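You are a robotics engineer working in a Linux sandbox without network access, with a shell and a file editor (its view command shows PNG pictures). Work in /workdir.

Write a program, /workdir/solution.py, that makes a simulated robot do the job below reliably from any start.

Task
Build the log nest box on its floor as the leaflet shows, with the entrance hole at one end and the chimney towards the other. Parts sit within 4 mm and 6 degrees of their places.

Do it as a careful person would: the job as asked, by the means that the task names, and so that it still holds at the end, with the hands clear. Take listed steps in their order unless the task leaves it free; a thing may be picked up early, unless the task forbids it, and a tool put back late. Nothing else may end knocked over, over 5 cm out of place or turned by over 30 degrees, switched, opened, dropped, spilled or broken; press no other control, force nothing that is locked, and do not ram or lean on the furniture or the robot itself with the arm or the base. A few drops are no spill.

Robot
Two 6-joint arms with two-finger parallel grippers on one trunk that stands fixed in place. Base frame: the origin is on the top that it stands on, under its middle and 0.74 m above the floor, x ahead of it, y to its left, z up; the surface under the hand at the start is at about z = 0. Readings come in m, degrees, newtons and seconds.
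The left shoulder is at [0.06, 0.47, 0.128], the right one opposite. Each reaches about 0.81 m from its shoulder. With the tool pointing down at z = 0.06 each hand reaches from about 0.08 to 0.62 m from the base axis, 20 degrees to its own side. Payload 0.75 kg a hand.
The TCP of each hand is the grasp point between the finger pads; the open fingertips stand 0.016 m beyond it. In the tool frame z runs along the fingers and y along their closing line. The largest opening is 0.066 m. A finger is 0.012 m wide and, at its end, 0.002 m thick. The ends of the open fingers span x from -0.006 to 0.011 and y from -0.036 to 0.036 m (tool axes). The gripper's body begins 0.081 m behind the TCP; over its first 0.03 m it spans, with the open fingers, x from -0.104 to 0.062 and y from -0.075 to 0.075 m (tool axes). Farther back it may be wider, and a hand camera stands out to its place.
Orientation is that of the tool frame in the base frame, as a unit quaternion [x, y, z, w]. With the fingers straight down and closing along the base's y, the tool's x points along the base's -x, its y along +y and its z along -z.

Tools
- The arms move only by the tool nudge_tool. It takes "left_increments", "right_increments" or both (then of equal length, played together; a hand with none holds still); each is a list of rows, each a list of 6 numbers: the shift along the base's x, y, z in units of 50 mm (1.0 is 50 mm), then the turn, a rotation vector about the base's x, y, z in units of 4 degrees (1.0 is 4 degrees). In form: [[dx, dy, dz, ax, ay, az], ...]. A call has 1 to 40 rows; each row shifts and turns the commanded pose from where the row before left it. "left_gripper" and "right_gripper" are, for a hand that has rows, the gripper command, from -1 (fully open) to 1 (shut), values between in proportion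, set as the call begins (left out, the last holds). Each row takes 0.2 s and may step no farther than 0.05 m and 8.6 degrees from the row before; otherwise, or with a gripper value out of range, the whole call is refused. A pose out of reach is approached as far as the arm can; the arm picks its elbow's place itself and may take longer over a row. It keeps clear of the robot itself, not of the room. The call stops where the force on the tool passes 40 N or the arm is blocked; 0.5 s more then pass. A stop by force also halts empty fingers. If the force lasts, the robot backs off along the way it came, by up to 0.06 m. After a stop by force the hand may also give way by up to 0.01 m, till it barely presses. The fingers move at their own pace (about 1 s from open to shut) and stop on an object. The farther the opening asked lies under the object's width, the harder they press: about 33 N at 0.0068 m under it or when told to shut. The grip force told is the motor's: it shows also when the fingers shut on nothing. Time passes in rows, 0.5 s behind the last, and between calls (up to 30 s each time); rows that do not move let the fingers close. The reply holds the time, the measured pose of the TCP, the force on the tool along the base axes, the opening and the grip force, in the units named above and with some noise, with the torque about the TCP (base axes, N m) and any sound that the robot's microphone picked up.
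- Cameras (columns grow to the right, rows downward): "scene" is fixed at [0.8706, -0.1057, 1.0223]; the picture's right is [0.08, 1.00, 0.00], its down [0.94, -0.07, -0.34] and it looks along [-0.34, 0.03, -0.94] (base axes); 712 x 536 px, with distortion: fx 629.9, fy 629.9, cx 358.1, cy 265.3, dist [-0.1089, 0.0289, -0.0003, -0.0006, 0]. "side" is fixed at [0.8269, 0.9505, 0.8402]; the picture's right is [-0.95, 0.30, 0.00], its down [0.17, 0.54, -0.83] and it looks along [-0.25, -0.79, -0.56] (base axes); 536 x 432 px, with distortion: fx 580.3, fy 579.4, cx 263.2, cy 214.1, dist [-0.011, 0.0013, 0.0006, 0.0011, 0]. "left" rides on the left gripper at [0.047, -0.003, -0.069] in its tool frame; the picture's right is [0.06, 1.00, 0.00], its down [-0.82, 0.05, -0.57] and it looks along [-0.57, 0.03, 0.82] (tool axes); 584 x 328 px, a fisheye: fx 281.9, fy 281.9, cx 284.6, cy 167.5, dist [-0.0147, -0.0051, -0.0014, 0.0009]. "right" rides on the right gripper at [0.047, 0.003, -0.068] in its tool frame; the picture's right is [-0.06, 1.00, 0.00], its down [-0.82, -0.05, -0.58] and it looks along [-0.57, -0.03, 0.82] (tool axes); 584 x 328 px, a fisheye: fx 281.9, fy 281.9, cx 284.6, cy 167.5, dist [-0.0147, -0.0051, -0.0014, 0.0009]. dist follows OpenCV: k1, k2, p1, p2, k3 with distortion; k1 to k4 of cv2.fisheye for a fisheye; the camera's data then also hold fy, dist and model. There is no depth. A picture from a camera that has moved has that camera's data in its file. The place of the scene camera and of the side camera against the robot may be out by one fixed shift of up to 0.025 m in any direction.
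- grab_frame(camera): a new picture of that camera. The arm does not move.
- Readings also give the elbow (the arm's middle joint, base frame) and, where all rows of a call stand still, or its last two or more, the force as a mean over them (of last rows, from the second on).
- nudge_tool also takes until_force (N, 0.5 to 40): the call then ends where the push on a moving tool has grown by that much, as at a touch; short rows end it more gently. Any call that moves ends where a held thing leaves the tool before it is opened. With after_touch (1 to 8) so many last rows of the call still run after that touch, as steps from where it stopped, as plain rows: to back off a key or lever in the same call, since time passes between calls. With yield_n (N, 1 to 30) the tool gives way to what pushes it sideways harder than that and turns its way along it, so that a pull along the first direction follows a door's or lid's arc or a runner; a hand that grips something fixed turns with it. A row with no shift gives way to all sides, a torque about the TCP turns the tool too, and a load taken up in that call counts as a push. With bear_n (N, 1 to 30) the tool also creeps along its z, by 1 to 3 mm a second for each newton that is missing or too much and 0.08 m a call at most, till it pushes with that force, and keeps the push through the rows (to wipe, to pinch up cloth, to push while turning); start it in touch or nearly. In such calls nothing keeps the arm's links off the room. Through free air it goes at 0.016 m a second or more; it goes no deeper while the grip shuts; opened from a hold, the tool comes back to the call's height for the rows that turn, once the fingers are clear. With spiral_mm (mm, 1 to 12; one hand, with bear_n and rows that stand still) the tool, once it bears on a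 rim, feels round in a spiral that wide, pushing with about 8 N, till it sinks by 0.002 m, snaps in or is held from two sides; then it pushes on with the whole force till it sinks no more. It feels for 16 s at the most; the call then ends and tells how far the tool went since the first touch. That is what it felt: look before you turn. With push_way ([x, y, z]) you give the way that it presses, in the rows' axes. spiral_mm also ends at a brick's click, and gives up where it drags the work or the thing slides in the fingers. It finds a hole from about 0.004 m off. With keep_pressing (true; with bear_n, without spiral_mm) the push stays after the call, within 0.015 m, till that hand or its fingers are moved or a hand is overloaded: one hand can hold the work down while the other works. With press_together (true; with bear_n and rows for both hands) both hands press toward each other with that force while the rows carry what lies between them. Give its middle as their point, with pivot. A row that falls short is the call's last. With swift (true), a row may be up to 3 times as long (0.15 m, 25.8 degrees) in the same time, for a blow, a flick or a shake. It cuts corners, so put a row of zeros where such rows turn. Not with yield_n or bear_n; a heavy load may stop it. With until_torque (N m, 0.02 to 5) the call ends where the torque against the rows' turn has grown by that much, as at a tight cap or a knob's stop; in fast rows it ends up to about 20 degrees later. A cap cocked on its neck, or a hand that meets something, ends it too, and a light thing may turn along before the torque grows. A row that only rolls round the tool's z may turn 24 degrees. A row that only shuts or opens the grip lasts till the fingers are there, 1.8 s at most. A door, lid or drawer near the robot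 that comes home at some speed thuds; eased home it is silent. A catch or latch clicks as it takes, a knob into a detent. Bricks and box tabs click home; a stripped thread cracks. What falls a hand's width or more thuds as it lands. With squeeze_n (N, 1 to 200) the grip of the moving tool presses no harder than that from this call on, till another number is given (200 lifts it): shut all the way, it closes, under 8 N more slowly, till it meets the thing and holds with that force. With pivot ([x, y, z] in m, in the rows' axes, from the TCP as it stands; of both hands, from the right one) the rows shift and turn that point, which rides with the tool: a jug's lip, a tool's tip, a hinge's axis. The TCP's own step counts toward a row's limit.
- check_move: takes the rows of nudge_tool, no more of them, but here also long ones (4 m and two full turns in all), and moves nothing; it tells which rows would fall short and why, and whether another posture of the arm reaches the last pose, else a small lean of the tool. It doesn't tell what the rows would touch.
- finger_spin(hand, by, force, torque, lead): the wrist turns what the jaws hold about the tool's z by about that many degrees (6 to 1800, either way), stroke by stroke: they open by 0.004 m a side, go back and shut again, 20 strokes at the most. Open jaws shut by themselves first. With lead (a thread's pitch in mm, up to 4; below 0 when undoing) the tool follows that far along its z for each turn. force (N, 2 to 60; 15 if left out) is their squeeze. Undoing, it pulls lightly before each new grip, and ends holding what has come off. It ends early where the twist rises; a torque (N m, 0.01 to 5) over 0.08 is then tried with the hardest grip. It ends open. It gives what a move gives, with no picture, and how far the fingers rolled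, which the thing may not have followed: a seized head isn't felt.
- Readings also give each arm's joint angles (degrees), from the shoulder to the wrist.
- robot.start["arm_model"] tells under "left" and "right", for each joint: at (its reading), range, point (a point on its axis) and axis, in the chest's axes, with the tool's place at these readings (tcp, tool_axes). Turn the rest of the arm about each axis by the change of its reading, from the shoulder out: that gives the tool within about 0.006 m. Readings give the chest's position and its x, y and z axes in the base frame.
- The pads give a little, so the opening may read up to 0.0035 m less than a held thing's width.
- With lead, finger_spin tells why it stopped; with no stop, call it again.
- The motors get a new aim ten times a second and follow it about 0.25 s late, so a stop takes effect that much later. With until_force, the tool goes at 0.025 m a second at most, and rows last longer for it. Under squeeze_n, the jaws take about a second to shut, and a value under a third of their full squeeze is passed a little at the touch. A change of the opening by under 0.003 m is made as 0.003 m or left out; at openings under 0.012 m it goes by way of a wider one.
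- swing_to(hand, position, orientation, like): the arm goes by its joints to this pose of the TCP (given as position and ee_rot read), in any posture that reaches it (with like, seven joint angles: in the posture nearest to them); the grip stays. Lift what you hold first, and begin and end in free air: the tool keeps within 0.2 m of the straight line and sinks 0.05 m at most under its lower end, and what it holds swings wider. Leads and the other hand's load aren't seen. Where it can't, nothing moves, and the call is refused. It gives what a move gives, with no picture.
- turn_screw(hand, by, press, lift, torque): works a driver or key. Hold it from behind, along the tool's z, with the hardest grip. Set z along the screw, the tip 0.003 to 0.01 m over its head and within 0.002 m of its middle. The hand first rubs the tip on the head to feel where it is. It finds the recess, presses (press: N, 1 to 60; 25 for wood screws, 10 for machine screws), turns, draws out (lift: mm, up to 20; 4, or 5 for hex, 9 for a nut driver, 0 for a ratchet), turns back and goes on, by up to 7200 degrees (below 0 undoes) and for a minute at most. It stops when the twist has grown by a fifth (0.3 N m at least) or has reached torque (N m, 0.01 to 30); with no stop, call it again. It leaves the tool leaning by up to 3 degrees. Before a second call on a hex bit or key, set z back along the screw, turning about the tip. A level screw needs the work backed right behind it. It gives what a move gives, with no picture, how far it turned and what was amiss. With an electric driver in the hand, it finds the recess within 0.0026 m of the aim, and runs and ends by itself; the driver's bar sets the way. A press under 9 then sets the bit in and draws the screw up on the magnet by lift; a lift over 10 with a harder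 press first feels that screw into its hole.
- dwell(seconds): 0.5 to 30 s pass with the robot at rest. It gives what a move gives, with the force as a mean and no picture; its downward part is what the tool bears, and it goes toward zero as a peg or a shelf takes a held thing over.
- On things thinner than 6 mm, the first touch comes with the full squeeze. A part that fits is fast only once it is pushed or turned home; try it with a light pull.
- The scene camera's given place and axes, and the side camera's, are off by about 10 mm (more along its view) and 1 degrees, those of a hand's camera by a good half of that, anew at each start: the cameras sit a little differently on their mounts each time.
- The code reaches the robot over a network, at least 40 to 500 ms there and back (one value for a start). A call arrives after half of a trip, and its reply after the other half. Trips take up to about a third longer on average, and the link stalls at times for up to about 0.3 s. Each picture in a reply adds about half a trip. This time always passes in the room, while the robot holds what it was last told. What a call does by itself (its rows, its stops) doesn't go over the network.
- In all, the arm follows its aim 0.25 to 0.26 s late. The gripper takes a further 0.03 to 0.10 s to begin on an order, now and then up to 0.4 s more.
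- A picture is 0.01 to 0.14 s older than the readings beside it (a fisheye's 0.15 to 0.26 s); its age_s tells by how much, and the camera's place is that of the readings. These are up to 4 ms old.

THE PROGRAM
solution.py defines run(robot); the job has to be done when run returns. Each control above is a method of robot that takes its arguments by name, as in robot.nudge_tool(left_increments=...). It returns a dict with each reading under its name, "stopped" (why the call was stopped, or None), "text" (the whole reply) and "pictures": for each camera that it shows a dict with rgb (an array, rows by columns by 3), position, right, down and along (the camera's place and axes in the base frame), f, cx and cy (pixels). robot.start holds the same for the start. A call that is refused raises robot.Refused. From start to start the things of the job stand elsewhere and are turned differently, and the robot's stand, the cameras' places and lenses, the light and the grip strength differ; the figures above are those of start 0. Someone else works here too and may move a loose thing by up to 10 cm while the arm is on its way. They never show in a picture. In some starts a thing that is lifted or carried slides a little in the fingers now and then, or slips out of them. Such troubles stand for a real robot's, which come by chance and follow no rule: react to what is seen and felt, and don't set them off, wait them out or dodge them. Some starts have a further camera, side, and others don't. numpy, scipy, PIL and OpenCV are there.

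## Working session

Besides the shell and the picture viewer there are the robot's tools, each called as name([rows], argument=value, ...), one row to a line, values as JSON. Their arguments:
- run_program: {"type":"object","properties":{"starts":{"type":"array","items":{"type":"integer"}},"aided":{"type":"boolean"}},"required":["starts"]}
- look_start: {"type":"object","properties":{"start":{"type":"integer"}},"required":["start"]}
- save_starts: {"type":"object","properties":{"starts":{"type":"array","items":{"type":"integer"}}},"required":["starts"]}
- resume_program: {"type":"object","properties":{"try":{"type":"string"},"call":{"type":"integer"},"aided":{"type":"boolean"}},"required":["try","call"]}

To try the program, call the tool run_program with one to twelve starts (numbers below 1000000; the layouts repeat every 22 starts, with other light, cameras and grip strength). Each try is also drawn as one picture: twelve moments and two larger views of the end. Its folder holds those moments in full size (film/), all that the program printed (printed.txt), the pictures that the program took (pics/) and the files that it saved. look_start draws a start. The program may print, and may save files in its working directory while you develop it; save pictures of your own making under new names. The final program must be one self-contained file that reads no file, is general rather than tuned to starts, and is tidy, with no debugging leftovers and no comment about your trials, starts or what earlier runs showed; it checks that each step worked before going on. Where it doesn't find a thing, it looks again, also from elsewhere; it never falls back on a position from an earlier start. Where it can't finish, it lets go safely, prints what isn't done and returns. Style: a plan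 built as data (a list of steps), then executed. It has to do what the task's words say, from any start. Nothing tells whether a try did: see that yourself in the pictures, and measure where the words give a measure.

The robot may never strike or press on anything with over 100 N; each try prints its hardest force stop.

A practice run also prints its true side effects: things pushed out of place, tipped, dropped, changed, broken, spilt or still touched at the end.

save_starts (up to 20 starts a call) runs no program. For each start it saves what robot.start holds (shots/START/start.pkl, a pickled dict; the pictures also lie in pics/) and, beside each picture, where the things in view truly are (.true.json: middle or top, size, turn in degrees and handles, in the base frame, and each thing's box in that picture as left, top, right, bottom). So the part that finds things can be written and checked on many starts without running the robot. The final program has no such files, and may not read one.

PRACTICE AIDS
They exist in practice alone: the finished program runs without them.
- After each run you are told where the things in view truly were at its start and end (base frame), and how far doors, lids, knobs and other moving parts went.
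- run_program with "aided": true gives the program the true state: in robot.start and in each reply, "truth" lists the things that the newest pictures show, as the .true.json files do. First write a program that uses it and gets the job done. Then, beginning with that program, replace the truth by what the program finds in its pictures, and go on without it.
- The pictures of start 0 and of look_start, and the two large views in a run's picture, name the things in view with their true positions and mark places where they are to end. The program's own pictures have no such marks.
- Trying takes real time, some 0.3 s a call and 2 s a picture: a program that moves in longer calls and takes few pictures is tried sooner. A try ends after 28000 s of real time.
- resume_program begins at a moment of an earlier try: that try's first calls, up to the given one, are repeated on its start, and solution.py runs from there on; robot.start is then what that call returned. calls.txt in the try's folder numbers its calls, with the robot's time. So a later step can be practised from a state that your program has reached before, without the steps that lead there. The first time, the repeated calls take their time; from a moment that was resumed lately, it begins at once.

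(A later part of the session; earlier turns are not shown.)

```bash
cd /workdir; cat src/h_job.py
```

```text
# ---------------------------------------------------------------- the plan, as the leaflet shows it

@dataclass(eq=False)
class Step:
    """One part, its pose on the floor (x along the sills, towards the chimney) and the stage that it rests on."""
    stage: int
    kind: str
    place: np.ndarray
    on: int


SILL, COURSE, WALL = 18 * MM, 12 * MM, 56 * MM
EAVES = SILL + 6 * COURSE
ACROSS = turn("z", 90)

FOUNDATION = Step(1, "floor", np.eye(4), 0)
PLAN = [
    *(Step(1 + n, "log", shift(z=SILL + n * COURSE) @ turn("z", 90 * (n % 2)) @ shift(y=side * WALL), n)
      for n in range(1, 7) for side in (1, -1)),
    Step(8, "entrance gable", shift(-WALL, 0, EAVES) @ ACROSS, 7),
    Step(8, "plain gable", shift(WALL, 0, EAVES) @ ACROSS, 7),
    Step(9, "ridge pole", shift(z=EAVES + 67.5 * MM), 8),
    Step(10, "roof", shift(z=EAVES + 15.3 * MM), 8),
    Step(11, "chimney", shift(40.2 * MM, 0, EAVES + 126.6 * MM), 10),
]

# Where a part meets the parts below.
JOINTS = np.array([(-WALL, 0, 0), (WALL, 0, 0)])

# How high over its seat a part waits, and at what height it is sure to have engaged (mm).
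DESCENTS = {"log": (13, 0), "plain gable": (14, 0), "entrance gable": (14, 0),
            "ridge pole": (22, 9), "roof": (22, 0), "chimney": (24, 11)}

# A part that lands on a rim is rubbed round through these shifts.
RUB = [shift()] + [shift(*turn("z", degrees)[:2, 0] * radius * MM)
                   for radius, step in ((1.7, 60), (3.1, 36)) for degrees in range(0, 360, step)]

# A part that keeps catching at one end is aimed, try by try, so many mm towards that end and degrees about the other.
DODGES = (1.6, 0), (1.6, 0.7), (1.6, -0.7), (3, 0), (-1.6, 0), (0, 0)

MOST_SETBACKS = 16


def misfit(thing, seat):
    """How far a part is off its seat at each of its two joints: along, across and upwards."""
    joints = JOINTS * (0.2 if thing.kind == "chimney" else 1)
    return (apply(inverse(seat) @ nearest_twin(thing, seat), joints) - joints) * (1, 1, np.sign(seat[2, 2]))


def high_end(thing, seat):
    """The end at which a part is caught, 1 or -1 along its seat, or 0 if it lies about level."""
    rise, = np.diff(misfit(thing, seat)[:, 2])
    return np.sign(rise) * (abs(rise) > 7 * MM)


def underside(thing, T):
    return T[:3, 3] + (0, 0, thing.shape.low[2])


def squared(grip, grasp):
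    """A thing's pose in the tool's frame once the pads have turned it parallel to themselves and centred it."""
    spot, normal = apply(grip @ grasp.squared, PINCH), (grip @ grasp.squared)[:3, 1]
    turned = moved(pose(spot), [0, 0, 0, *np.cross(normal, (0, 1, 0))]) @ pose(-spot) @ grip
    return shift(y=-spot[1]) @ turned


# ---------------------------------------------------------------- carrying it out

class Builder:
    def __init__(self, robot):
        self.bench = Bench(robot)
        self.done, self.tries = {}, collections.Counter()
        self.snags, self.fumbled = collections.defaultdict(list), None

    def prepare(self):
        """Finds everything, and settles which way round the box goes: the chimney towards the arm that fetches it."""
        bench = self.bench
        bench.survey()
        floor = bench.the("floor")
        shoulder = bench.nearest_first((bench.the("chimney") or floor).middle)[0].shoulder
        floor.T = max(twins("floor", floor.T), key=lambda T: T[:3, 0] @ (shoulder - floor.middle))
        bench.built[floor] = None
        self.done[FOUNDATION] = floor

    def seat(self, step):
        """Where a part belongs on those below as they truly lie, drawn a little towards its place on the floor."""
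        floor, pull, joints = self.bench.the("floor"), 0.4 * MM, []
        bearers = [old for old in self.done if old.stage == step.on]
        for joint in apply(step.place, JOINTS):
            below = min(bearers, key=lambda old: np.linalg.norm(old.place[:3, 3] - joint))
            actual = apply(nearest_twin(self.done[below], floor.T @ below.place) @ inverse(below.place), joint)
            joints.append(actual + np.clip(apply(floor.T, joint) - actual, -pull, pull))
        T = floor.T @ step.place
        skew = np.cross(T[:3, 0], unit(joints[1] - joints[0]))
        return moved(pose(np.mean(joints, axis=0), T[:3, :3]), [0, 0, 0, *skew])

    def places(self, step):
        return twins(step.kind, self.seat(step))

    def aim(self, step, thing):
        """The seat as the part is turned, or a pose a little beside it once the part has caught at one end."""
        place, snags = min(self.places(step), key=lambda T: distance(T, thing.T)[1]), self.snags[step]
        if not snags:
            return place
        end, (along, degrees) = np.sign(place[:3, 0] @ snags[-1]), DODGES[(len(snags) - 1) % len(DODGES)]
        return place @ shift(-end * WALL) @ turn("z", degrees) @ shift(end * (WALL + along * MM))

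    def sits(self, step, thing):
        """Whether the right part is down in its seat."""
        seat = self.seat(step)
        off = misfit(thing, seat)
        return (thing.kind == step.kind and np.linalg.norm(off[:, :2].mean(0)) < (3 + 0.2 * self.tries[step]) * MM
                and np.abs(off[:, 2]).max() < 3.5 * MM and distance(nearest_twin(thing, seat), seat)[1] < 5)

    def offset(self, step, thing):
        """How far a part stands beside its place on the floor, in that place's axes, and the place."""
        place = min(twins(step.kind, self.bench.the("floor").T @ step.place), key=lambda T: distance(T, thing.T)[1])
        return misfit(thing, place)[:, :2].mean(0), place

    def level(self, step, thing):
        """Takes a seated part to lie level at the height of its place."""
        floor = self.bench.the("floor")
        on_floor = levelled(inverse(floor.T) @ nearest_twin(thing, floor.T @ step.place))
        thing.T = floor.T @ shift(z=step.place[2, 3] - on_floor[2, 3]) @ on_floor

    # -- handling one part

    def watch(self, arm, q, subjects):
        """Sends the other hand to where it best sees the load in that posture, the subjects below it and the floor."""
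        bench, watcher, floor = self.bench, arm.other, self.bench.the("floor")
        load, = arm.cargo(q)
        things = bench.lying() + [load]
        working = [part for height in (0, 70 * MM) for part in arm.body(arm.raised(q, height))] + [load]
        view = copy.copy(bench.close_up)
        view.riding, view.screens = gripper(inverse(watcher.mount), FULL_WIDTH)[:2], arm.body(q)
        prior = np.linalg.inv(spread(3, 2))

        def blur(posture):
            if clearance(watcher.body(posture, FULL_WIDTH), working, 50 * MM) < 49 * MM:
                return np.inf
            view.T = watcher.tool(posture) @ watcher.mount
            line = view.outline(things, 8, list(dict.fromkeys([load, floor, *subjects])))
            J = np.hstack([line.pull, np.cross(line.point - load.T[:3, 3], line.pull)])
            parts = (J[np.isin(line.owner, list(map(things.index, group)))] for group in ([load], subjects, [floor]))
            doubt = sum(share * np.linalg.inv(part.T @ part + prior) for share, part in zip((1, 1, 0.5), parts))
            return np.sqrt(np.diag(doubt) @ SEATING ** -2) + 0.1 * watcher.strain(posture)

        options = [posture for point in (load.middle, (load.middle + floor.middle) / 2)
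                   for posture in bench.viewpoints(watcher, point, (0.17, 0.23, 0.3, 0.38), SHALLOW, 30 * MM)]
        best = min(options, key=blur, default=None)
        if best is None or blur(best) == np.inf:
            bench.park(watcher)
            return []
        if blur(watcher.q) > 1.15 * blur(best):
            if bench.apart(watcher, best) < 35 * MM:
                bench.travel(arm, arm.raised(q, 60 * MM))
            bench.travel(watcher, best, FULL_WIDTH)
        return [watcher]

    def approach(self, arm, thing, grasp, opening):
        """Brings the fingers to a thing, be it lying or held by the other hand."""
        bench, giver = self.bench, self.bench.holder(thing)
        eyes = [arm] + [giver] * bool(giver)
        bench.failures.append((thing, arm, grasp))
        bench.travel(arm, arm.raised(arm.posture(thing.T @ grasp.T), 55 * MM), opening)
        if abs(arm.width - opening) > 4 * MM:
            arm.set_opening(opening)
        start = thing.T
        for _ in range(5):
            support = bench.look(*eyes)[thing]
            unseen = support.poor if giver else support.doubtful
            if unseen and thing.T is start and thing in bench.loose():
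                bench.lose(thing)
            if unseen or np.greater(distance(thing.T, start), (15 * MM, 20)).any():
                raise Trouble(f"the {thing.kind} is not where it was")
            T = thing.T @ grasp.T
            if not giver and Router(bench, thing).squeeze(arm, thing.T, grasp.T, opening) == np.inf:
                raise Trouble(f"the way to the {thing.kind} is no longer free")
            if arm.poise(T, apply(T, PINCH), TAKING, 26 * MM) < 5 * MM:
                break
        for _ in range(3):
            if abs(arm.tool()[2, 3] - T[2, 3]) > 1.5 * MM:
                arm.descend(T, apply(T, PINCH), TAKING, 0.3)
        if arm.tool()[2, 3] - T[2, 3] > 4 * MM:
            raise Trouble(f"the fingers met something on their way to the {thing.kind}")

    def draw_out(self, thing, arm, touch, way):
        """Hooks the shut fingertips behind a thing that lies too near the box to be gripped, and slides it away."""
        self.approach(arm, thing, touch, 0)
        T = DIP @ thing.T @ touch.T
        arm.descend(T, apply(T, PINCH), TAKING, 0.15)
        arm.move(arm.posture(way @ T), pace=0.15, touching=True)
        thing.T, thing.doubt = way @ thing.T, thing.doubt + ROUGHLY
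        arm.move(arm.raised(arm.q, 60 * MM), pace=0.5)
        self.bench.park(arm)

    def take(self, arm, thing, grasp, opening):
        bench, giver = self.bench, self.bench.holder(thing)
        self.approach(arm, thing, grasp, opening)
        arm.set_opening(0)
        if not -5 * MM < arm.width - grasp.thickness < 7 * MM:
            arm.set_opening(opening)
            raise Trouble(f"the fingers missed the {thing.kind}")
        if giver:
            giver.set_opening(min(giver.thickness + 20 * MM, FULL_WIDTH))
            giver.load = None
        arm.load, arm.grip, arm.thickness = thing, inverse(arm.tool()) @ thing.T, grasp.thickness
        if arm.width < grasp.thickness:
            arm.grip = squared(arm.grip, grasp)
        bench.unbuild(thing)
        bench.failures.pop()
        self.fumbled = None
        if giver:
            giver.move(giver.withdrawn(55 * MM), pace=0.5)
            bench.park(giver, False)
        else:
            arm.move(arm.raised(arm.q, 50 * MM), pace=0.5)
        self.check_load(arm)

    def check_load(self, arm, *watchers):
        if arm.has_lost_load() or self.bench.look(arm, *watchers)[arm.load].poor:
            raise Trouble(f"the {arm.load.kind} is no longer held as it was")

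    def let_go(self, arm):
        """Opens the hand and lifts it clear."""
        arm.load.doubt = JUST_LET_GO
        arm.load = None
        arm.set_opening(min(arm.thickness + 10 * MM, FULL_WIDTH))
        arm.move(arm.withdrawn(55 * MM), pace=0.5)

    def lower(self, arm, T, tolerance=SEATING, bearing=False):
        """Lowers the load until its underside bears lightly at that pose."""
        arm.descend(shift(z=-1.5 * MM) @ T @ inverse(arm.grip), underside(arm.load, T), tolerance, 0.15, bearing)

    def rub(self, arm, T):
        """Rubs the load round on a rim, or only presses one that is caught at one end. Tells whether it sinks."""
        rim = arm.load.T[2, 3]
        for aside in RUB[:1] if high_end(arm.load, T) else RUB:
            self.lower(arm, aside @ T, RUBBING, True)
            if arm.load.T[2, 3] < rim - 2.7 * MM or arm.has_lost_load():
                return True
        return False

    def bring_down(self, arm, place, engaged, watchers):
        """Lowers the load to where it engages, and from there into its seat. Tells whether it is seen to be down."""
        def is_down(T, tolerance):
            self.check_load(arm, *watchers)
            return misfit(arm.load, T)[:, 2].max() < tolerance * MM

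        goal = shift(z=engaged) @ place
        self.lower(arm, goal)
        if not (is_down(goal, 3.5) or self.rub(arm, goal) and is_down(goal, 3.5)):
            return False
        if engaged:
            self.lower(arm, shift(*(arm.load.T - place)[:2, 3]) @ place, bearing=True)
        return not engaged or is_down(place, 6.5)

    def centre(self, arm, step, watchers):
        """Pushes a seated load, within the play of the joints below it, towards its place on the floor."""
        for attempt in range(3):
            off, place = self.offset(step, arm.load)
            if np.linalg.norm(off) < (2 if step.kind == "chimney" else 1.2) * MM:
                break
            beyond = np.clip(-0.5 * attempt * off, -2 * MM, 2 * MM)
            self.lower(arm, place @ shift(*beyond, MM * np.sign(place[2, 2])), RUBBING, True)
            self.check_load(arm, *watchers)

    def set_in(self, arm, step, place):
        """Sets the arm's load in its seat, and lets go once it is seen to be down."""
        bench, thing = self.bench, arm.load
        hover, engaged = np.array(DESCENTS[thing.kind]) * MM
        q = arm.posture(place @ inverse(arm.grip))
        below = [part for old, part in self.done.items() if old.stage >= step.on - 1 or step.kind == "roof"]
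        watchers = self.watch(arm, arm.raised(q, hover), below)
        bench.travel(arm, arm.raised(q, hover + 25 * MM), make_room=not watchers)
        for _ in range(4):
            for _ in range(5):
                self.check_load(arm, *watchers)
                place = self.aim(step, thing)
                if arm.poise(place @ inverse(arm.grip), underside(thing, place), SEATING, hover) < 3 * MM:
                    break
            if thing.kind != step.kind:
                raise Trouble("this is the other gable")
            if self.bring_down(arm, place, engaged, watchers):
                self.centre(arm, step, watchers)
                bench.built[thing] = next(part for old, part in self.done.items() if old.stage == step.on)
                self.done[step] = thing
                self.let_go(arm)
                bench.look(arm, *watchers)
                astray = np.linalg.norm(self.offset(step, thing)[0]) > 2.6 * MM
                if astray and self.tries[step] < 3 and step.kind != "chimney":
                    del self.done[step]
                return
            if high_end(thing, place):
                self.snags[step].append(high_end(thing, place) * place[:3, 0])
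            arm.move(arm.raised(arm.q, hover), pace=0.3)
        raise Trouble(f"the {thing.kind} does not go down into its place")

    def put_down(self, arm, away_from=None, places=()):
        """Lays the arm's load on a free spot of the board."""
        bench = self.bench
        at = Router(bench, arm.load, places).spot(arm, away_from)
        if at is None:
            raise Trouble(f"there is no room to put the {arm.load.kind} down")
        bench.travel(arm, arm.raised(arm.posture(at @ inverse(arm.grip)), 55 * MM))
        bench.look(arm)
        if distance(arm.load.T, at)[1] > 12:
            dangling = replace(arm.load)
            lay(dangling, bench.the("board"))
            at = dangling.T
        at = shift(z=max(0, 1.5 * MM - bench.headroom(at @ inverse(arm.grip), arm.thickness))) @ at
        arm.poise(at @ inverse(arm.grip), at[:3, 3], TAKING, 12 * MM)
        self.lower(arm, at)
        self.let_go(arm)
        bench.look(arm)

    def pick(self, router, choice):
        arm, grasp = choice
        self.take(arm, router.thing, grasp, router.opening(arm, grasp)[1])
        return arm

    def clear_away(self, thing):
        router = Router(self.bench, thing)
        choice, origin = router.any_grasp(), thing.middle
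        if choice:
            return self.put_down(self.pick(router, choice), origin)
        hook = router.hook()
        if hook is None:
            raise Trouble(f"the {thing.kind} is in the way and cannot be taken")
        return self.draw_out(thing, *hook)

    # -- one step of the plan

    def fetch(self, step, parts):
        """Takes up one of the parts, or else moves it or a thing that hinders. Tells which arm holds the part."""
        bench, places = self.bench, self.places(step)
        routers = [Router(bench, thing, places) for thing in parts]
        if routers[0].place_is_open():
            for routes in (Router.direct, Router.relay), (Router.any_grasp,):
                for router, route in itertools.product(routers, routes):
                    choice = route(router)
                    if choice:
                        return self.pick(router, choice)
        for means, thing in itertools.product((Router.any_grasp, Router.hook), parts):
            ends = [Thing(thing.kind, T) for T in (thing.T, places[0])]
            near = sorted(bench.loose(), key=lambda other: min(clearance([other], [end], 0.2) for end in ends))
            for other in near[:6]:
                router = Router(bench, thing, places, other)
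                if router.place_is_open() and means(router) and (other is thing or Router(bench, other).any_grasp()):
                    return self.clear_away(other)
        raise Trouble(f"no {step.kind} can be brought to its place")

    def deliver(self, step, arm):
        """Gets a held part into its seat: at once, by way of the other hand, or else puts it down to take it anew."""
        bench = self.bench
        for _ in range(3):
            router, taker = Router(bench, arm.load, self.places(step)), arm.other
            cost, place = router.ends(arm, inverse(arm.grip), arm.thickness)
            grasp = None if cost < 6 else router.taker(arm, inverse(arm.grip), arm.thickness, min(cost, 12))[1]
            at = grasp and router.meeting(arm, grasp)
            if at is None:
                break
            bench.park(taker)
            bench.travel(arm, arm.posture(at @ inverse(arm.grip)))
            self.check_load(arm)
            self.take(taker, arm.load, grasp, grasp.thickness + 24 * MM)
            arm = taker
        if cost < 12:
            self.set_in(arm, step, place)
        else:
            self.put_down(arm, places=self.places(step))

    def strays(self):
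        """The things on the box that have no business there, uppermost first."""
        bench, floor = self.bench, self.bench.the("floor")
        over_floor = [thing for thing in bench.loose()
                      if (np.abs(apply(inverse(floor.T) @ thing.T, thing.shape.skin)[:, :2]).max(1) < 88 * MM).any()]
        struck_off = [thing for thing in bench.built if thing not in self.done.values()]
        return sorted(over_floor, key=lambda thing: -thing.middle[2]) + struck_off[::-1]

    def carry_out(self, step):
        """Makes one move towards the step. Parts nearest to the box go first, while its walls are low."""
        bench, strays = self.bench, self.strays()
        arm = next((arm for arm in bench.arms if arm.load), None)
        if arm and (strays or arm.load.kind != step.kind):
            return self.put_down(arm)
        if len(strays) > 1 or strays and strays[0].kind != step.kind:
            return self.clear_away(strays[0])
        if not arm:
            parts = strays or [thing for thing in bench.loose() if thing.kind == step.kind]
            if not parts:
                return bench.hunt()
            box = bench.the("floor").middle
            arm = self.fetch(step, sorted(parts, key=lambda thing: np.linalg.norm(thing.middle - box)))
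        if arm:
            self.deliver(step, arm)

    # -- the whole job

    def review(self):
        """Looks over the bench, and strikes off each top part that is not in its seat. Tells which steps are left."""
        bench, top = self.bench, max(step.stage for step in self.done)
        bench.covered = {thing for step, thing in self.done.items() if FOUNDATION.stage < step.stage < top}
        bench.glance()
        bench.inspect()
        if any(bench.missing.values()) and not bench.hunted:
            bench.hunt()
        for step, thing in list(self.done.items())[1:]:
            if thing in bench.built and (step.stage < top or self.sits(step, thing)):
                self.level(step, thing)
            else:
                del self.done[step]
        if max(step.stage for step in self.done) < top:
            return self.review()
        return [step for step in PLAN if step not in self.done]

    def recover(self):
        """After a mishap: notes what was dropped, gets the hands clear, and puts down an ill-held or stubborn load."""
        bench = self.bench
        for arm in sorted(bench.arms, key=lambda arm: arm.load is not None):
            if arm.has_lost_load():
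                bench.lose(arm.load)
                arm.load = None
            if not arm.load and arm.width < 32 * MM:
                arm.set_opening(max(arm.width + 10 * MM, 25 * MM))
            if bench.room(arm, arm.q).min() < 20 * MM:
                arm.move(arm.raised(arm.q, 50 * MM) if arm.load else arm.withdrawn(55 * MM), pace=0.4)
        for arm in bench.arms:
            if not arm.load:
                bench.park(arm, False)
        for arm in bench.arms:
            if arm.load and (bench.look(arm)[arm.load].poor or arm.load is self.fumbled):
                self.put_down(arm)
            self.fumbled = arm.load or self.fumbled

    def build(self):
        """Works through the plan until it is done or one step has failed too often. Tells which steps are left."""
        left, troubled = list(PLAN), False
        while left and self.tries[left[0]] < MOST_SETBACKS:
            step = None
            try:
                if troubled:
                    self.recover()
                if not self.done:
                    self.prepare()
                left, troubled = self.review(), False
                for step in left[:1]:
                    self.tries[step] += 1
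                    self.carry_out(step)
            except Exception as trouble:
                print(f"Stage {left[0].stage}: {trouble}.")
                self.tries[left[0]] += step is None
                troubled = True
        return left

    def finish(self):
        """Lays down whatever is still held, and takes both hands clear of the work."""
        for attempt in range(3):
            try:
                if attempt:
                    self.recover()
                for arm in self.bench.arms:
                    if arm.load:
                        self.put_down(arm)
                for arm in self.bench.arms:
                    self.bench.park(arm)
                return
            except Exception as trouble:
                print(f"While clearing up: {trouble}.")


def run(robot):
    builder = Builder(robot)
    left = builder.build()
    builder.finish()
    for step in left:
        print(f"Not done: the {step.kind} of stage {step.stage}.")
    if not left:
        worst = max(np.linalg.norm(builder.offset(step, thing)[0]) for step, thing in builder.done.items())
        print(f"The nest box is built. No part is seen more than {worst / MM:.1f} mm beside its place.")
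```

```bash
cd /workdir; cat src/f_bench.py
```

```text
# ---------------------------------------------------------------- the bench: what lies where, and free ways through it

STOCK = {"board": 1, "floor": 1, "roof": 1, "log": 12, "leaflet": 1,
         "plain gable": 1, "entrance gable": 1, "ridge pole": 1, "chimney": 1}
OTHER_GABLE = {"plain gable": "entrance gable", "entrance gable": "plain gable"}
TABLE = Thing("table", np.eye(4))
STEEP, SHALLOW = (45, 60, 75), (15, 30, 45)
SURE = spread((1, 1, 0.3), (0.15, 0.15, 0.5))
SEATED, JUST_LET_GO, ROUGHLY = spread((0.45, 0.45, 0.2), (0.15, 0.15, 0.3)), spread(2, 2), spread(3, 3)


class Bench:
    def __init__(self, robot):
        self.robot = robot
        self.arms = left, right = Arm(robot, "left"), Arm(robot, "right")
        left.other, right.other = right, left
        self.things, self.built, self.missing = [], {}, dict(STOCK)
        self.covered, self.suspects, self.failures = set(), set(), []
        self.cameras = [camera for camera in ("scene", "side") if camera in robot.start["pictures"]]
        self.evidence, self.hunted = {"gable": 0, "roof": 0}, False
        self.balance, self.fixed, self.overview, self.close_up = {}, {}, None, None

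    def the(self, kind):
        return next((thing for thing in self.things if thing.kind == kind), None)

    def holder(self, thing):
        return next((arm for arm in self.arms if arm.load is thing), None)

    def besides(self, *these):
        return [thing for thing in self.things if thing not in these]

    def lying(self, *but):
        return [thing for thing in self.besides(*but) if not self.holder(thing)]

    def loose(self):
        return [thing for thing in self.lying(*self.built) if thing.kind not in FIXTURES]

    def nearest_first(self, point):
        return sorted(self.arms, key=lambda arm: np.linalg.norm(arm.shoulder - point))

    # -- pictures

    def grab(self, camera):
        return self.robot.grab_frame(camera=camera)["pictures"][camera]

    def fixed_view(self, camera):
        picture = self.grab(camera)
        if camera not in self.balance:
            self.balance[camera] = white_balance(picture["rgb"])
        view = View(picture, self.balance[camera])
        view.screens = [part for arm in self.arms for part in arm.body() + [Thing("base", pose(arm.shoulder))]]
        if camera in self.fixed:
            view.T = self.fixed[camera]
        elif self.things:
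            tie = Tie(view, view.T, spread(25, 1.2))
            search([view], self.things, view, tie.doubt, 20000)
            fit([view], self.things, [tie], (6, 4, 3, 2, 2))
            self.fixed[camera] = view.T
        return view

    def box_view(self):
        """The box from above, which shows best how its parts stand over one another."""
        view = self.fixed_view("scene")
        view.subjects, view.weight = [*self.built, *(arm.load for arm in self.arms if arm.load)], 2.5
        return view

    def hand_view(self, arm, picture, q):
        arm.note(camera_pose(picture) @ inverse(arm.read_mount), q)
        view = View(picture, self.balance[arm.side])
        view.T = arm.tool() @ arm.mount
        view.riding, view.screens = gripper(inverse(arm.mount), arm.width)[:2], arm.other.body()
        return view

    def look(self, *arms):
        """Takes a picture with each of these hands and fits all poses to them. Tells how each thing is borne out."""
        views, floor = {arm: self.hand_view(arm, self.grab(arm.side), arm.q) for arm in arms}, self.the("floor")
        at_the_box = self.built and any(np.linalg.norm((arm.tool() - floor.T)[:2, 3]) < 0.12 for arm in arms)
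        support = self.adjust(views, self.box_view() if at_the_box else None)
        if any(support[thing].doubtful and support[thing].expected > 30 for thing in self.loose() + [floor]):
            self.glance()
        return support

    def tie(self, thing, views=(), slack=0):
        """A held thing is tied to its hand's camera, a built one to the part below, and any other to where it lay."""
        arm, base = self.holder(thing), self.built.get(thing)
        if arm in views:
            tool = arm.tool()
            A = carried(thing.T[:3, 3] - apply(tool, PINCH))
            doubt = A @ spread((2, 0.4, 2), (2, 3, 0.8), tool[:3, :3]) @ A.T
            return Tie(thing, inverse(arm.mount) @ arm.grip, doubt * (1 + 8 * slack), views[arm])
        if base:
            return Tie(thing, inverse(base.T) @ thing.T, thing.doubt + slack * spread(4, 3), base)
        return Tie(thing, thing.T, (spread(3, 2) if arm else thing.doubt) + slack * spread((8, 8, 0), (0, 0, 5)))

    def adjust(self, views, from_above=None):
        pictures, before = list(views.values()), {thing: thing.T for thing in self.things}
        ties = {thing: self.tie(thing, views) for thing in self.things}
        for upset in False, True:
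            for thing, T in before.items():
                thing.T = T
            for arm, view in views.items():
                view.T = arm.tool() @ arm.mount
                ties[view] = Tie(view, view.T, arm.camera_doubt())
                if upset or np.trace(ties[view].doubt[3:, 3:]) > (1.5 * DEG) ** 2:
                    search([view], self.lying(), view, ties[view].doubt, 20000)
                    if arm.load:
                        arm.load.T = view.T @ ties[arm.load].offset
            support = fit(pictures, self.things, list(ties.values()), (9, 5, 3, 2, 2))
            if all(support[view].expected < 60 or support[view].share > 0.4 for view in pictures) or upset:
                break
            for arm in views:
                arm.forget(0, 4)
        if from_above and not any(support[thing].poor for thing in from_above.subjects if thing not in self.covered):
            ties[from_above] = Tie(from_above, from_above.T, spread(3, 0.2))
            fit(pictures + [from_above], self.things, list(ties.values()), (4, 3, 2, 2))
        for thing in self.things:
            if (support[thing].poor if thing in self.built else support[thing].doubtful) and thing not in self.covered:
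                support[thing] = self.recapture(pictures, self.tie(thing, views, 1), 4000) or support[thing]
        self.take_in(views, support, before)
        return support

    def recapture(self, pictures, tie, count):
        """Searches as far as its tie allows for a thing with all that is built on it. Gives its support if found."""
        group = [tie.item]
        for thing, base in self.built.items():
            group += [thing] * (base in group)
        before, ties = [thing.T for thing in group], [tie] + [self.tie(thing) for thing in group[1:]]
        search(pictures, self.things, tie.item, tie.doubt, count, group[1:])
        support = fit(pictures, self.things, ties, (6, 4, 2, 2), group)[tie.item]
        pinned_down = support.found >= 20 and np.trace(support.doubt[:3, :3]) < (3 * MM) ** 2
        if support.good and support.share > 0.55 and pinned_down:
            return support
        for thing, T in zip(group, before):
            thing.T = T
        return None

    def take_in(self, views, support, before):
        """Keeps what a fit has borne out, and undoes the rest."""
        for arm, view in views.items():
            if not support[view].poor:
                arm.learn(view.T, support[view].doubt)
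            if arm.load and support[arm.load].good:
                arm.grip = arm.mount @ inverse(view.T) @ arm.load.T
        box_seen = any(support[thing].good for thing in self.built)
        for thing in self.things:
            arm, seated = self.holder(thing), self.built.get(thing)
            if arm:
                thing.T = arm.tool() @ arm.grip
            elif support[thing].good and seated:
                thing.doubt = SEATED
                self.suspects.discard(thing)
            elif support[thing].good:
                self.settle(thing, support[thing].doubt)
            elif not (box_seen and thing in self.built):
                thing.T = before[thing]
            if seated and support[thing].poor and support[thing].expected > 40:
                self.suspects.add(thing)
            if support[thing].good and not (arm and thing.kind == "roof"):
                self.tell_apart(thing, list(views.values()))
            if support[thing].found >= 40 and thing.kind == "ridge pole" and thing in self.loose():
                self.check_roll(thing, list(views.values()))
        self.close_up = next(iter(views.values()))

    def tell_apart(self, thing, views):
        """Gathers evidence on which gable has the entrance, or at which end of the roof its peg stands."""
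        matter = thing.kind.split()[-1]
        if self.evidence.get(matter, np.inf) < 2.5:
            rival = (replace(thing, T=thing.T @ turn("z", 180)) if matter == "roof"
                     else replace(thing, kind=OTHER_GABLE[thing.kind]))
            evidence = self.evidence[matter] + preference(views, self.besides(thing), thing, rival)
            if matter == "roof":
                evidence += sum(peg_shows(view, thing) - peg_shows(view, rival) for view in views)
            self.evidence[matter] = abs(evidence)
            if evidence < 0:
                thing.T = rival.T
            if evidence < 0 and matter == "gable":
                self.missing.update({kind: self.missing[other] for kind, other in OTHER_GABLE.items()})
                for gable in self.things:
                    gable.kind = OTHER_GABLE.get(gable.kind, gable.kind)

    def check_roll(self, pole, views):
        """Takes a lying ridge pole to lie flat, unless outline and colours together show its collars on edge."""
        known, spot, shares = self.besides(pole), pose(pole.middle) @ turn("z", heading(pole.T)), {}

        def best_with(roll):
            reaches = {replace(pole, T=spot @ roll): reach for reach in (0.5, 6)}
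            shares.update({each: refine(views, known, each, self.the("board"), reaches[each]) for each in reaches})
            return max(reaches, key=shares.get)

        flat, tipped = map(best_with, ROLLS[pole.kind])
        seen = tipped if 2 * (shares[tipped] - shares[flat]) + preference(views, known, tipped, flat) > 0.33 else flat
        rolled, as_low = abs(seen.T[:3, 2] @ pole.T[:3, 2]) < 0.5, abs(seen.middle[2] - pole.middle[2]) < 6 * MM
        if rolled and as_low and shares[seen] > 0.65:
            pole.T = seen.T

    def settle(self, thing, doubt):
        """Takes a thing that lies level to rest exactly so."""
        resting = Thing(thing.kind, levelled(thing.T))
        level = lay(resting, self.the("board"))
        metres, degrees = distance(resting.T, thing.T)
        if level and metres < 2 * MM and degrees < 2.5:
            thing.T, thing.doubt = resting.T, SURE + doubt * np.outer(*[(1, 1, 0, 0, 0, 1)] * 2)
        else:
            thing.doubt = spread(1, 0.7) + doubt

    # -- finding what is missing

    def unbuild(self, thing):
        below = self.built.pop(thing, None)
        self.built = {other: below if base is thing else base for other, base in self.built.items()}

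    def lose(self, thing):
        self.things.remove(thing)
        self.unbuild(thing)
        self.missing[thing.kind] += 1
        self.hunted = False

    def place_anew(self, thing, found):
        thing.T, thing.doubt = found.T, found.doubt
        if thing.kind == "roof":
            self.evidence["roof"] = 0

    def seek(self, view, kinds=STOCK, any_way_up=True):
        for kind in filter(self.missing.get, kinds):
            for found in find(view, self.things, kind, self.missing[kind], self.the("board"), any_way_up):
                self.things.append(found)
                self.place_anew(found, found)
                self.missing[kind] -= 1

    def glance(self, camera="scene"):
        """Checks with a fixed camera that the things still lie where they did, and looks for those that don't."""
        view = self.overview = self.fixed_view(camera)
        before = {thing: thing.T for thing in self.things}
        ties = [Tie(view, view.T, spread(3, 0.2))] + [Tie(thing, thing.T, spread(1.5, 1)) for thing in self.things]
        support = fit([view], self.things, ties, (3, 2))
        self.fixed[camera] = view.T
        for thing, T in before.items():
            thing.T = T
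        floor, shoved = self.the("floor"), spread((45, 45, 0.01), (0.01, 0.01, 12))
        if support[floor].poor and self.recapture([view], Tie(floor, floor.T, shoved), 30000):
            floor.doubt = spread((10, 10, 0.3), (0.15, 0.15, 5))
        suspects = [thing for thing in self.loose() if support[thing].doubtful]
        while suspects:
            known, thing = self.besides(*suspects), suspects.pop()
            thing.doubt = thing.doubt + ROUGHLY
            for found in find(view, known, thing.kind, 1, self.the("board"), least=0.45):
                self.place_anew(thing, found)
        self.seek(view)

    def peer(self, point, far=0.24):
        """Looks at a point from above with the nearest free hand that can."""
        for arm in self.nearest_first(point):
            postures = [] if arm.load else list(self.viewpoints(arm, point, (far, far + 0.08), STEEP, 50 * MM))
            if postures:
                steepest = min(postures, key=lambda q: arm.strain(q) + 2 * (arm.tool(q) @ arm.mount)[2, 2])
                self.travel(arm, steepest, FULL_WIDTH)
                return self.look(arm)
        return None

    def examine(self, thing):
        """Settles from the latest pictures how a thing lies, be it flat or aslant. Tells whether it is there at all."""
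        views, known = [self.overview, self.close_up], self.besides(thing)
        flat = [replace(thing, T=levelled(thing.T) @ roll) for roll in ROLLS.get(thing.kind, [UPRIGHT])]
        tried = [(refine(views[1:], known, variant, self.the("board")), variant) for variant in flat]
        if max(share for share, _ in tried) < 0.8:
            tried += fallen(views, known, thing.kind, self.the("board"), thing.middle, 0.1)
        for found in likeliest(views[1:], known, tried):
            thing.T = min((found.T @ twin for twin in HALF_TURNS), key=lambda T: distance(T, thing.T)[1])
            self.settle(thing, spread(1, 1))
            if thing.kind == "ridge pole":
                self.check_roll(thing, views[1:])
            return True
        return False

    def inspect(self):
        """Takes a close look at each top part that seems to have left the box, and at each roughly placed thing."""
        hidden = self.covered if self.the("roof") else self.suspects
        for thing in [thing for thing in self.built if thing in self.suspects - hidden]:
            if all(self.peer(thing.middle, far) and thing in self.suspects for far in (0.2, 0.3)):
                self.lose(thing)
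        self.suspects.clear()
        for thing in self.loose() + [self.the("floor")]:
            if thing.doubt[0, 0] > 0.7 * ROUGHLY[0, 0]:
                if self.peer(thing.middle) and thing.kind != "floor" and not self.examine(thing):
                    self.lose(thing)
                thing.doubt = np.minimum(thing.doubt, 0.6 * ROUGHLY)

    def hunt(self):
        """Looks for what is missing with the fixed cameras, and then with the hands' from all over the table."""
        for arm in self.arms:
            self.park(arm)
        for camera in self.cameras:
            if any(self.missing.values()):
                self.glance(camera)
                self.inspect()
        for x, y in itertools.product((0, 0.2, -0.2), (0, 0.3, -0.3, 0.55, -0.55)):
            if any(self.missing.values()) and self.peer(apply(self.the("board").T, np.array([x, y, 0])), 0.3):
                self.seek(self.close_up)
                self.inspect()
        self.hunted = True

    def first_sight(self, camera):
        """Finds the things with a fixed camera, whose height and tilt are fitted to their known sizes."""
        view = self.overview = self.fixed_view(camera)
        self.seek(view, ("board", "floor", "roof", "log"), False)
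        if self.things:
            ties = [Tie(view, view.T, spread(20, 1.2))] + [Tie(thing, thing.T, thing.doubt) for thing in self.things]
            fit([view], self.things, ties, (6, 4, 3, 2, 2))
        self.fixed[camera] = view.T
        self.seek(view, ("leaflet", "log", "ridge pole", "chimney"), False)
        self.seek(view)
        for thing in self.things:
            thing.doubt = np.minimum(thing.doubt, ROUGHLY)

    def calibrate(self, arm):
        """Looks over the arm's side of the board from several postures, to learn where camera and tool truly are."""
        board, floor = self.the("board"), self.the("floor")
        ends = [apply(board.T, np.array([0, y, BOARD_TOP])) for y in (-0.33, 0.33)]
        end = min(ends, key=lambda point: np.linalg.norm(point - arm.shoulder))
        shots, postures = [], []
        for share, opening in (0.35, 66), (0, 40), (0.4, 24), (0.8, 66), (1, 44):
            free = self.viewpoints(arm, floor.middle + share * (end - floor.middle), (0.3, 0.38), STEEP, 70 * MM)
            if postures:
                free = sorted(free, key=lambda q: arm.strain(q) - np.minimum(np.abs(q - postures), 0.8).sum(1).min())
            else:
                free = sorted(free, key=lambda q: arm.strain(q) + 3 * (arm.tool(q) @ arm.mount)[2, 2])
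            for q in free[:1]:
                self.travel(arm, q, opening * MM)
                shots.append((self.grab(arm.side), arm.width))
                postures.append(arm.q)
        balances = [white_balance(picture["rgb"]) for picture, _ in shots]
        self.balance[arm.side] = np.median(balances, axis=0)
        mounts = [inverse(arm.frames(q)[-1]) @ camera_pose(picture) for (picture, _), q in zip(shots, postures)]
        arm.read_mount = moved(mounts[0], np.mean([gap(mount, mounts[0]) for mount in mounts], axis=0))
        views = [(View(picture, self.balance[arm.side]), width) for picture, width in shots]
        arm.mount = find_mount(views, arm.read_mount)
        for (picture, arm.width), q in zip(shots, postures):
            self.adjust({arm: self.hand_view(arm, picture, q)})

    # -- free postures and ways

    def room(self, arm, q, opening=None, most=40 * MM):
        """The room that arm and load have in that posture: from the things, and from the other arm, which gets more."""
        body, load = arm.body(q, opening), arm.cargo(q)
        from_things = min(clearance(body[:3] + load, self.lying() + [TABLE], most),
                          3 * clearance(body[3:], self.lying(), most / 3))
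        from_arm = clearance(body + load, arm.other.body() + arm.other.cargo(), most + 10 * MM)
        return np.array([from_things, max(from_arm - 10 * MM, from_arm / 2)])

    def headroom(self, T, opening):
        """How far the fingers stay above the board and the table, up to a few millimetres."""
        return clearance(gripper(T, opening)[:2], [self.the("board"), TABLE], 3 * MM)

    def viewpoints(self, arm, point, distances, elevations, room):
        """Free postures in which the hand's camera sees a point beside the fingertips."""
        away = point - arm.shoulder
        bearing = np.arctan2(away[1], away[0]) / DEG
        for azimuth, elevation, far, flip in itertools.product((-70, -35, 0, 35, 70), elevations, distances, (0, 180)):
            sight = tool_pose(*point, bearing + azimuth, 90 - elevation) @ shift(z=-far) @ turn("z", flip)
            q = arm.joints_for(sight @ turn("y", 18) @ pose(-arm.mount[:3, 3]))
            if arm.strain(q) < 1.5 and self.room(arm, q, FULL_WIDTH, room).min() > room - MM:
                yield q

    def way(self, arm, goal, opening):
        """Postures that lead to the goal: up by the shoulder, across and down, if need be after backing out."""
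        opening, usual = max(opening or 0, arm.width), np.array([6, 9]) * MM

        def clear(a, b, need):
            count = 2 + int(np.abs(b - a) @ (0.6, 0.6, 0.4, 0.2, 0.2, 0.12) / (20 * MM))
            return all((self.room(arm, q, opening, np.max(need) + MM) >= need).all() for q in np.linspace(a, b, count))

        def exits(q):
            room, back = self.room(arm, q, opening, 12 * MM), arm.joints_for(arm.tool(q) @ shift(z=-80 * MM))
            need = np.where(room > 0, usual * room / (12 * MM), -1)
            return [(q, need)] + ([(back, usual)] if arm.strain(back) < np.inf and clear(q, back, need) else [])

        if self.room(arm, goal, opening).min() <= 0:
            return None
        for margin, *ends in itertools.product((20 * MM, 12 * MM), exits(arm.q), exits(goal)):
            for level in 0, 0.08, 0.11, 0.14, 0.18, 0.22, 0.27, 0.33, 0.40, 0.47:
                tops = [arm.lifted(q, level) for q, _ in ends]
                if clear(*tops, margin) and all(clear(q, top, need) for (q, need), top in zip(ends, tops)):
                    way = [arm.q, ends[0][0], *tops, ends[1][0], goal]
                    return [q for last, q in zip(way, way[1:]) if q is not last]
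        return None

    def travel(self, arm, goal, opening=None, make_room=True):
        if opening is not None and opening < arm.width and self.room(arm, goal)[0] < 12 * MM:
            arm.set_opening(opening)
        make_room = make_room and not arm.other.load
        way = None if make_room and self.apart(arm, goal) < 35 * MM else self.way(arm, goal, opening)
        if way is None and make_room:
            self.park(arm.other, False)
            way = self.way(arm, goal, opening)
        if way is None and not np.array_equal(goal, self.parked(arm)):
            self.park(arm, False)
            way = self.way(arm, goal, opening)
        if way is None:
            raise Trouble(f"the {arm.side} arm finds no free way")
        arm.move(*way, opening=opening)

    @staticmethod
    def apart(arm, q):
        """How near the arm and its load come to the other arm and its load in that posture, or a little below it."""
        others = arm.other.body() + arm.other.cargo()
        postures = q, arm.raised(q, -50 * MM)
        return min(clearance(arm.body(posture) + arm.cargo(posture), others) for posture in postures)

    @staticmethod
    def parked(arm):
        outward = np.sign(arm.shoulder[1]) * 40
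        return arm.inverse_kinematics(shift(*arm.shoulder[:2]) @ turn("z", outward) @ tool_pose(0.31, 0, 0.28, lean=10))

    def park(self, arm, make_room=True):
        if np.abs(arm.q - self.parked(arm)).max() > 3 * DEG:
            self.travel(arm, self.parked(arm), make_room=make_room)

    def survey(self):
        for arm in self.arms:
            arm.move(arm.raised(arm.q, 80 * MM), self.parked(arm), opening=FULL_WIDTH)
        for camera in self.cameras:
            if not (self.the("board") and self.the("floor")):
                self.first_sight(camera)
        if not (self.the("board") and self.the("floor")):
            raise Trouble("the board with the floor on it is not to be seen")
        for arm in self.arms:
            self.calibrate(arm)
            self.park(arm)
```

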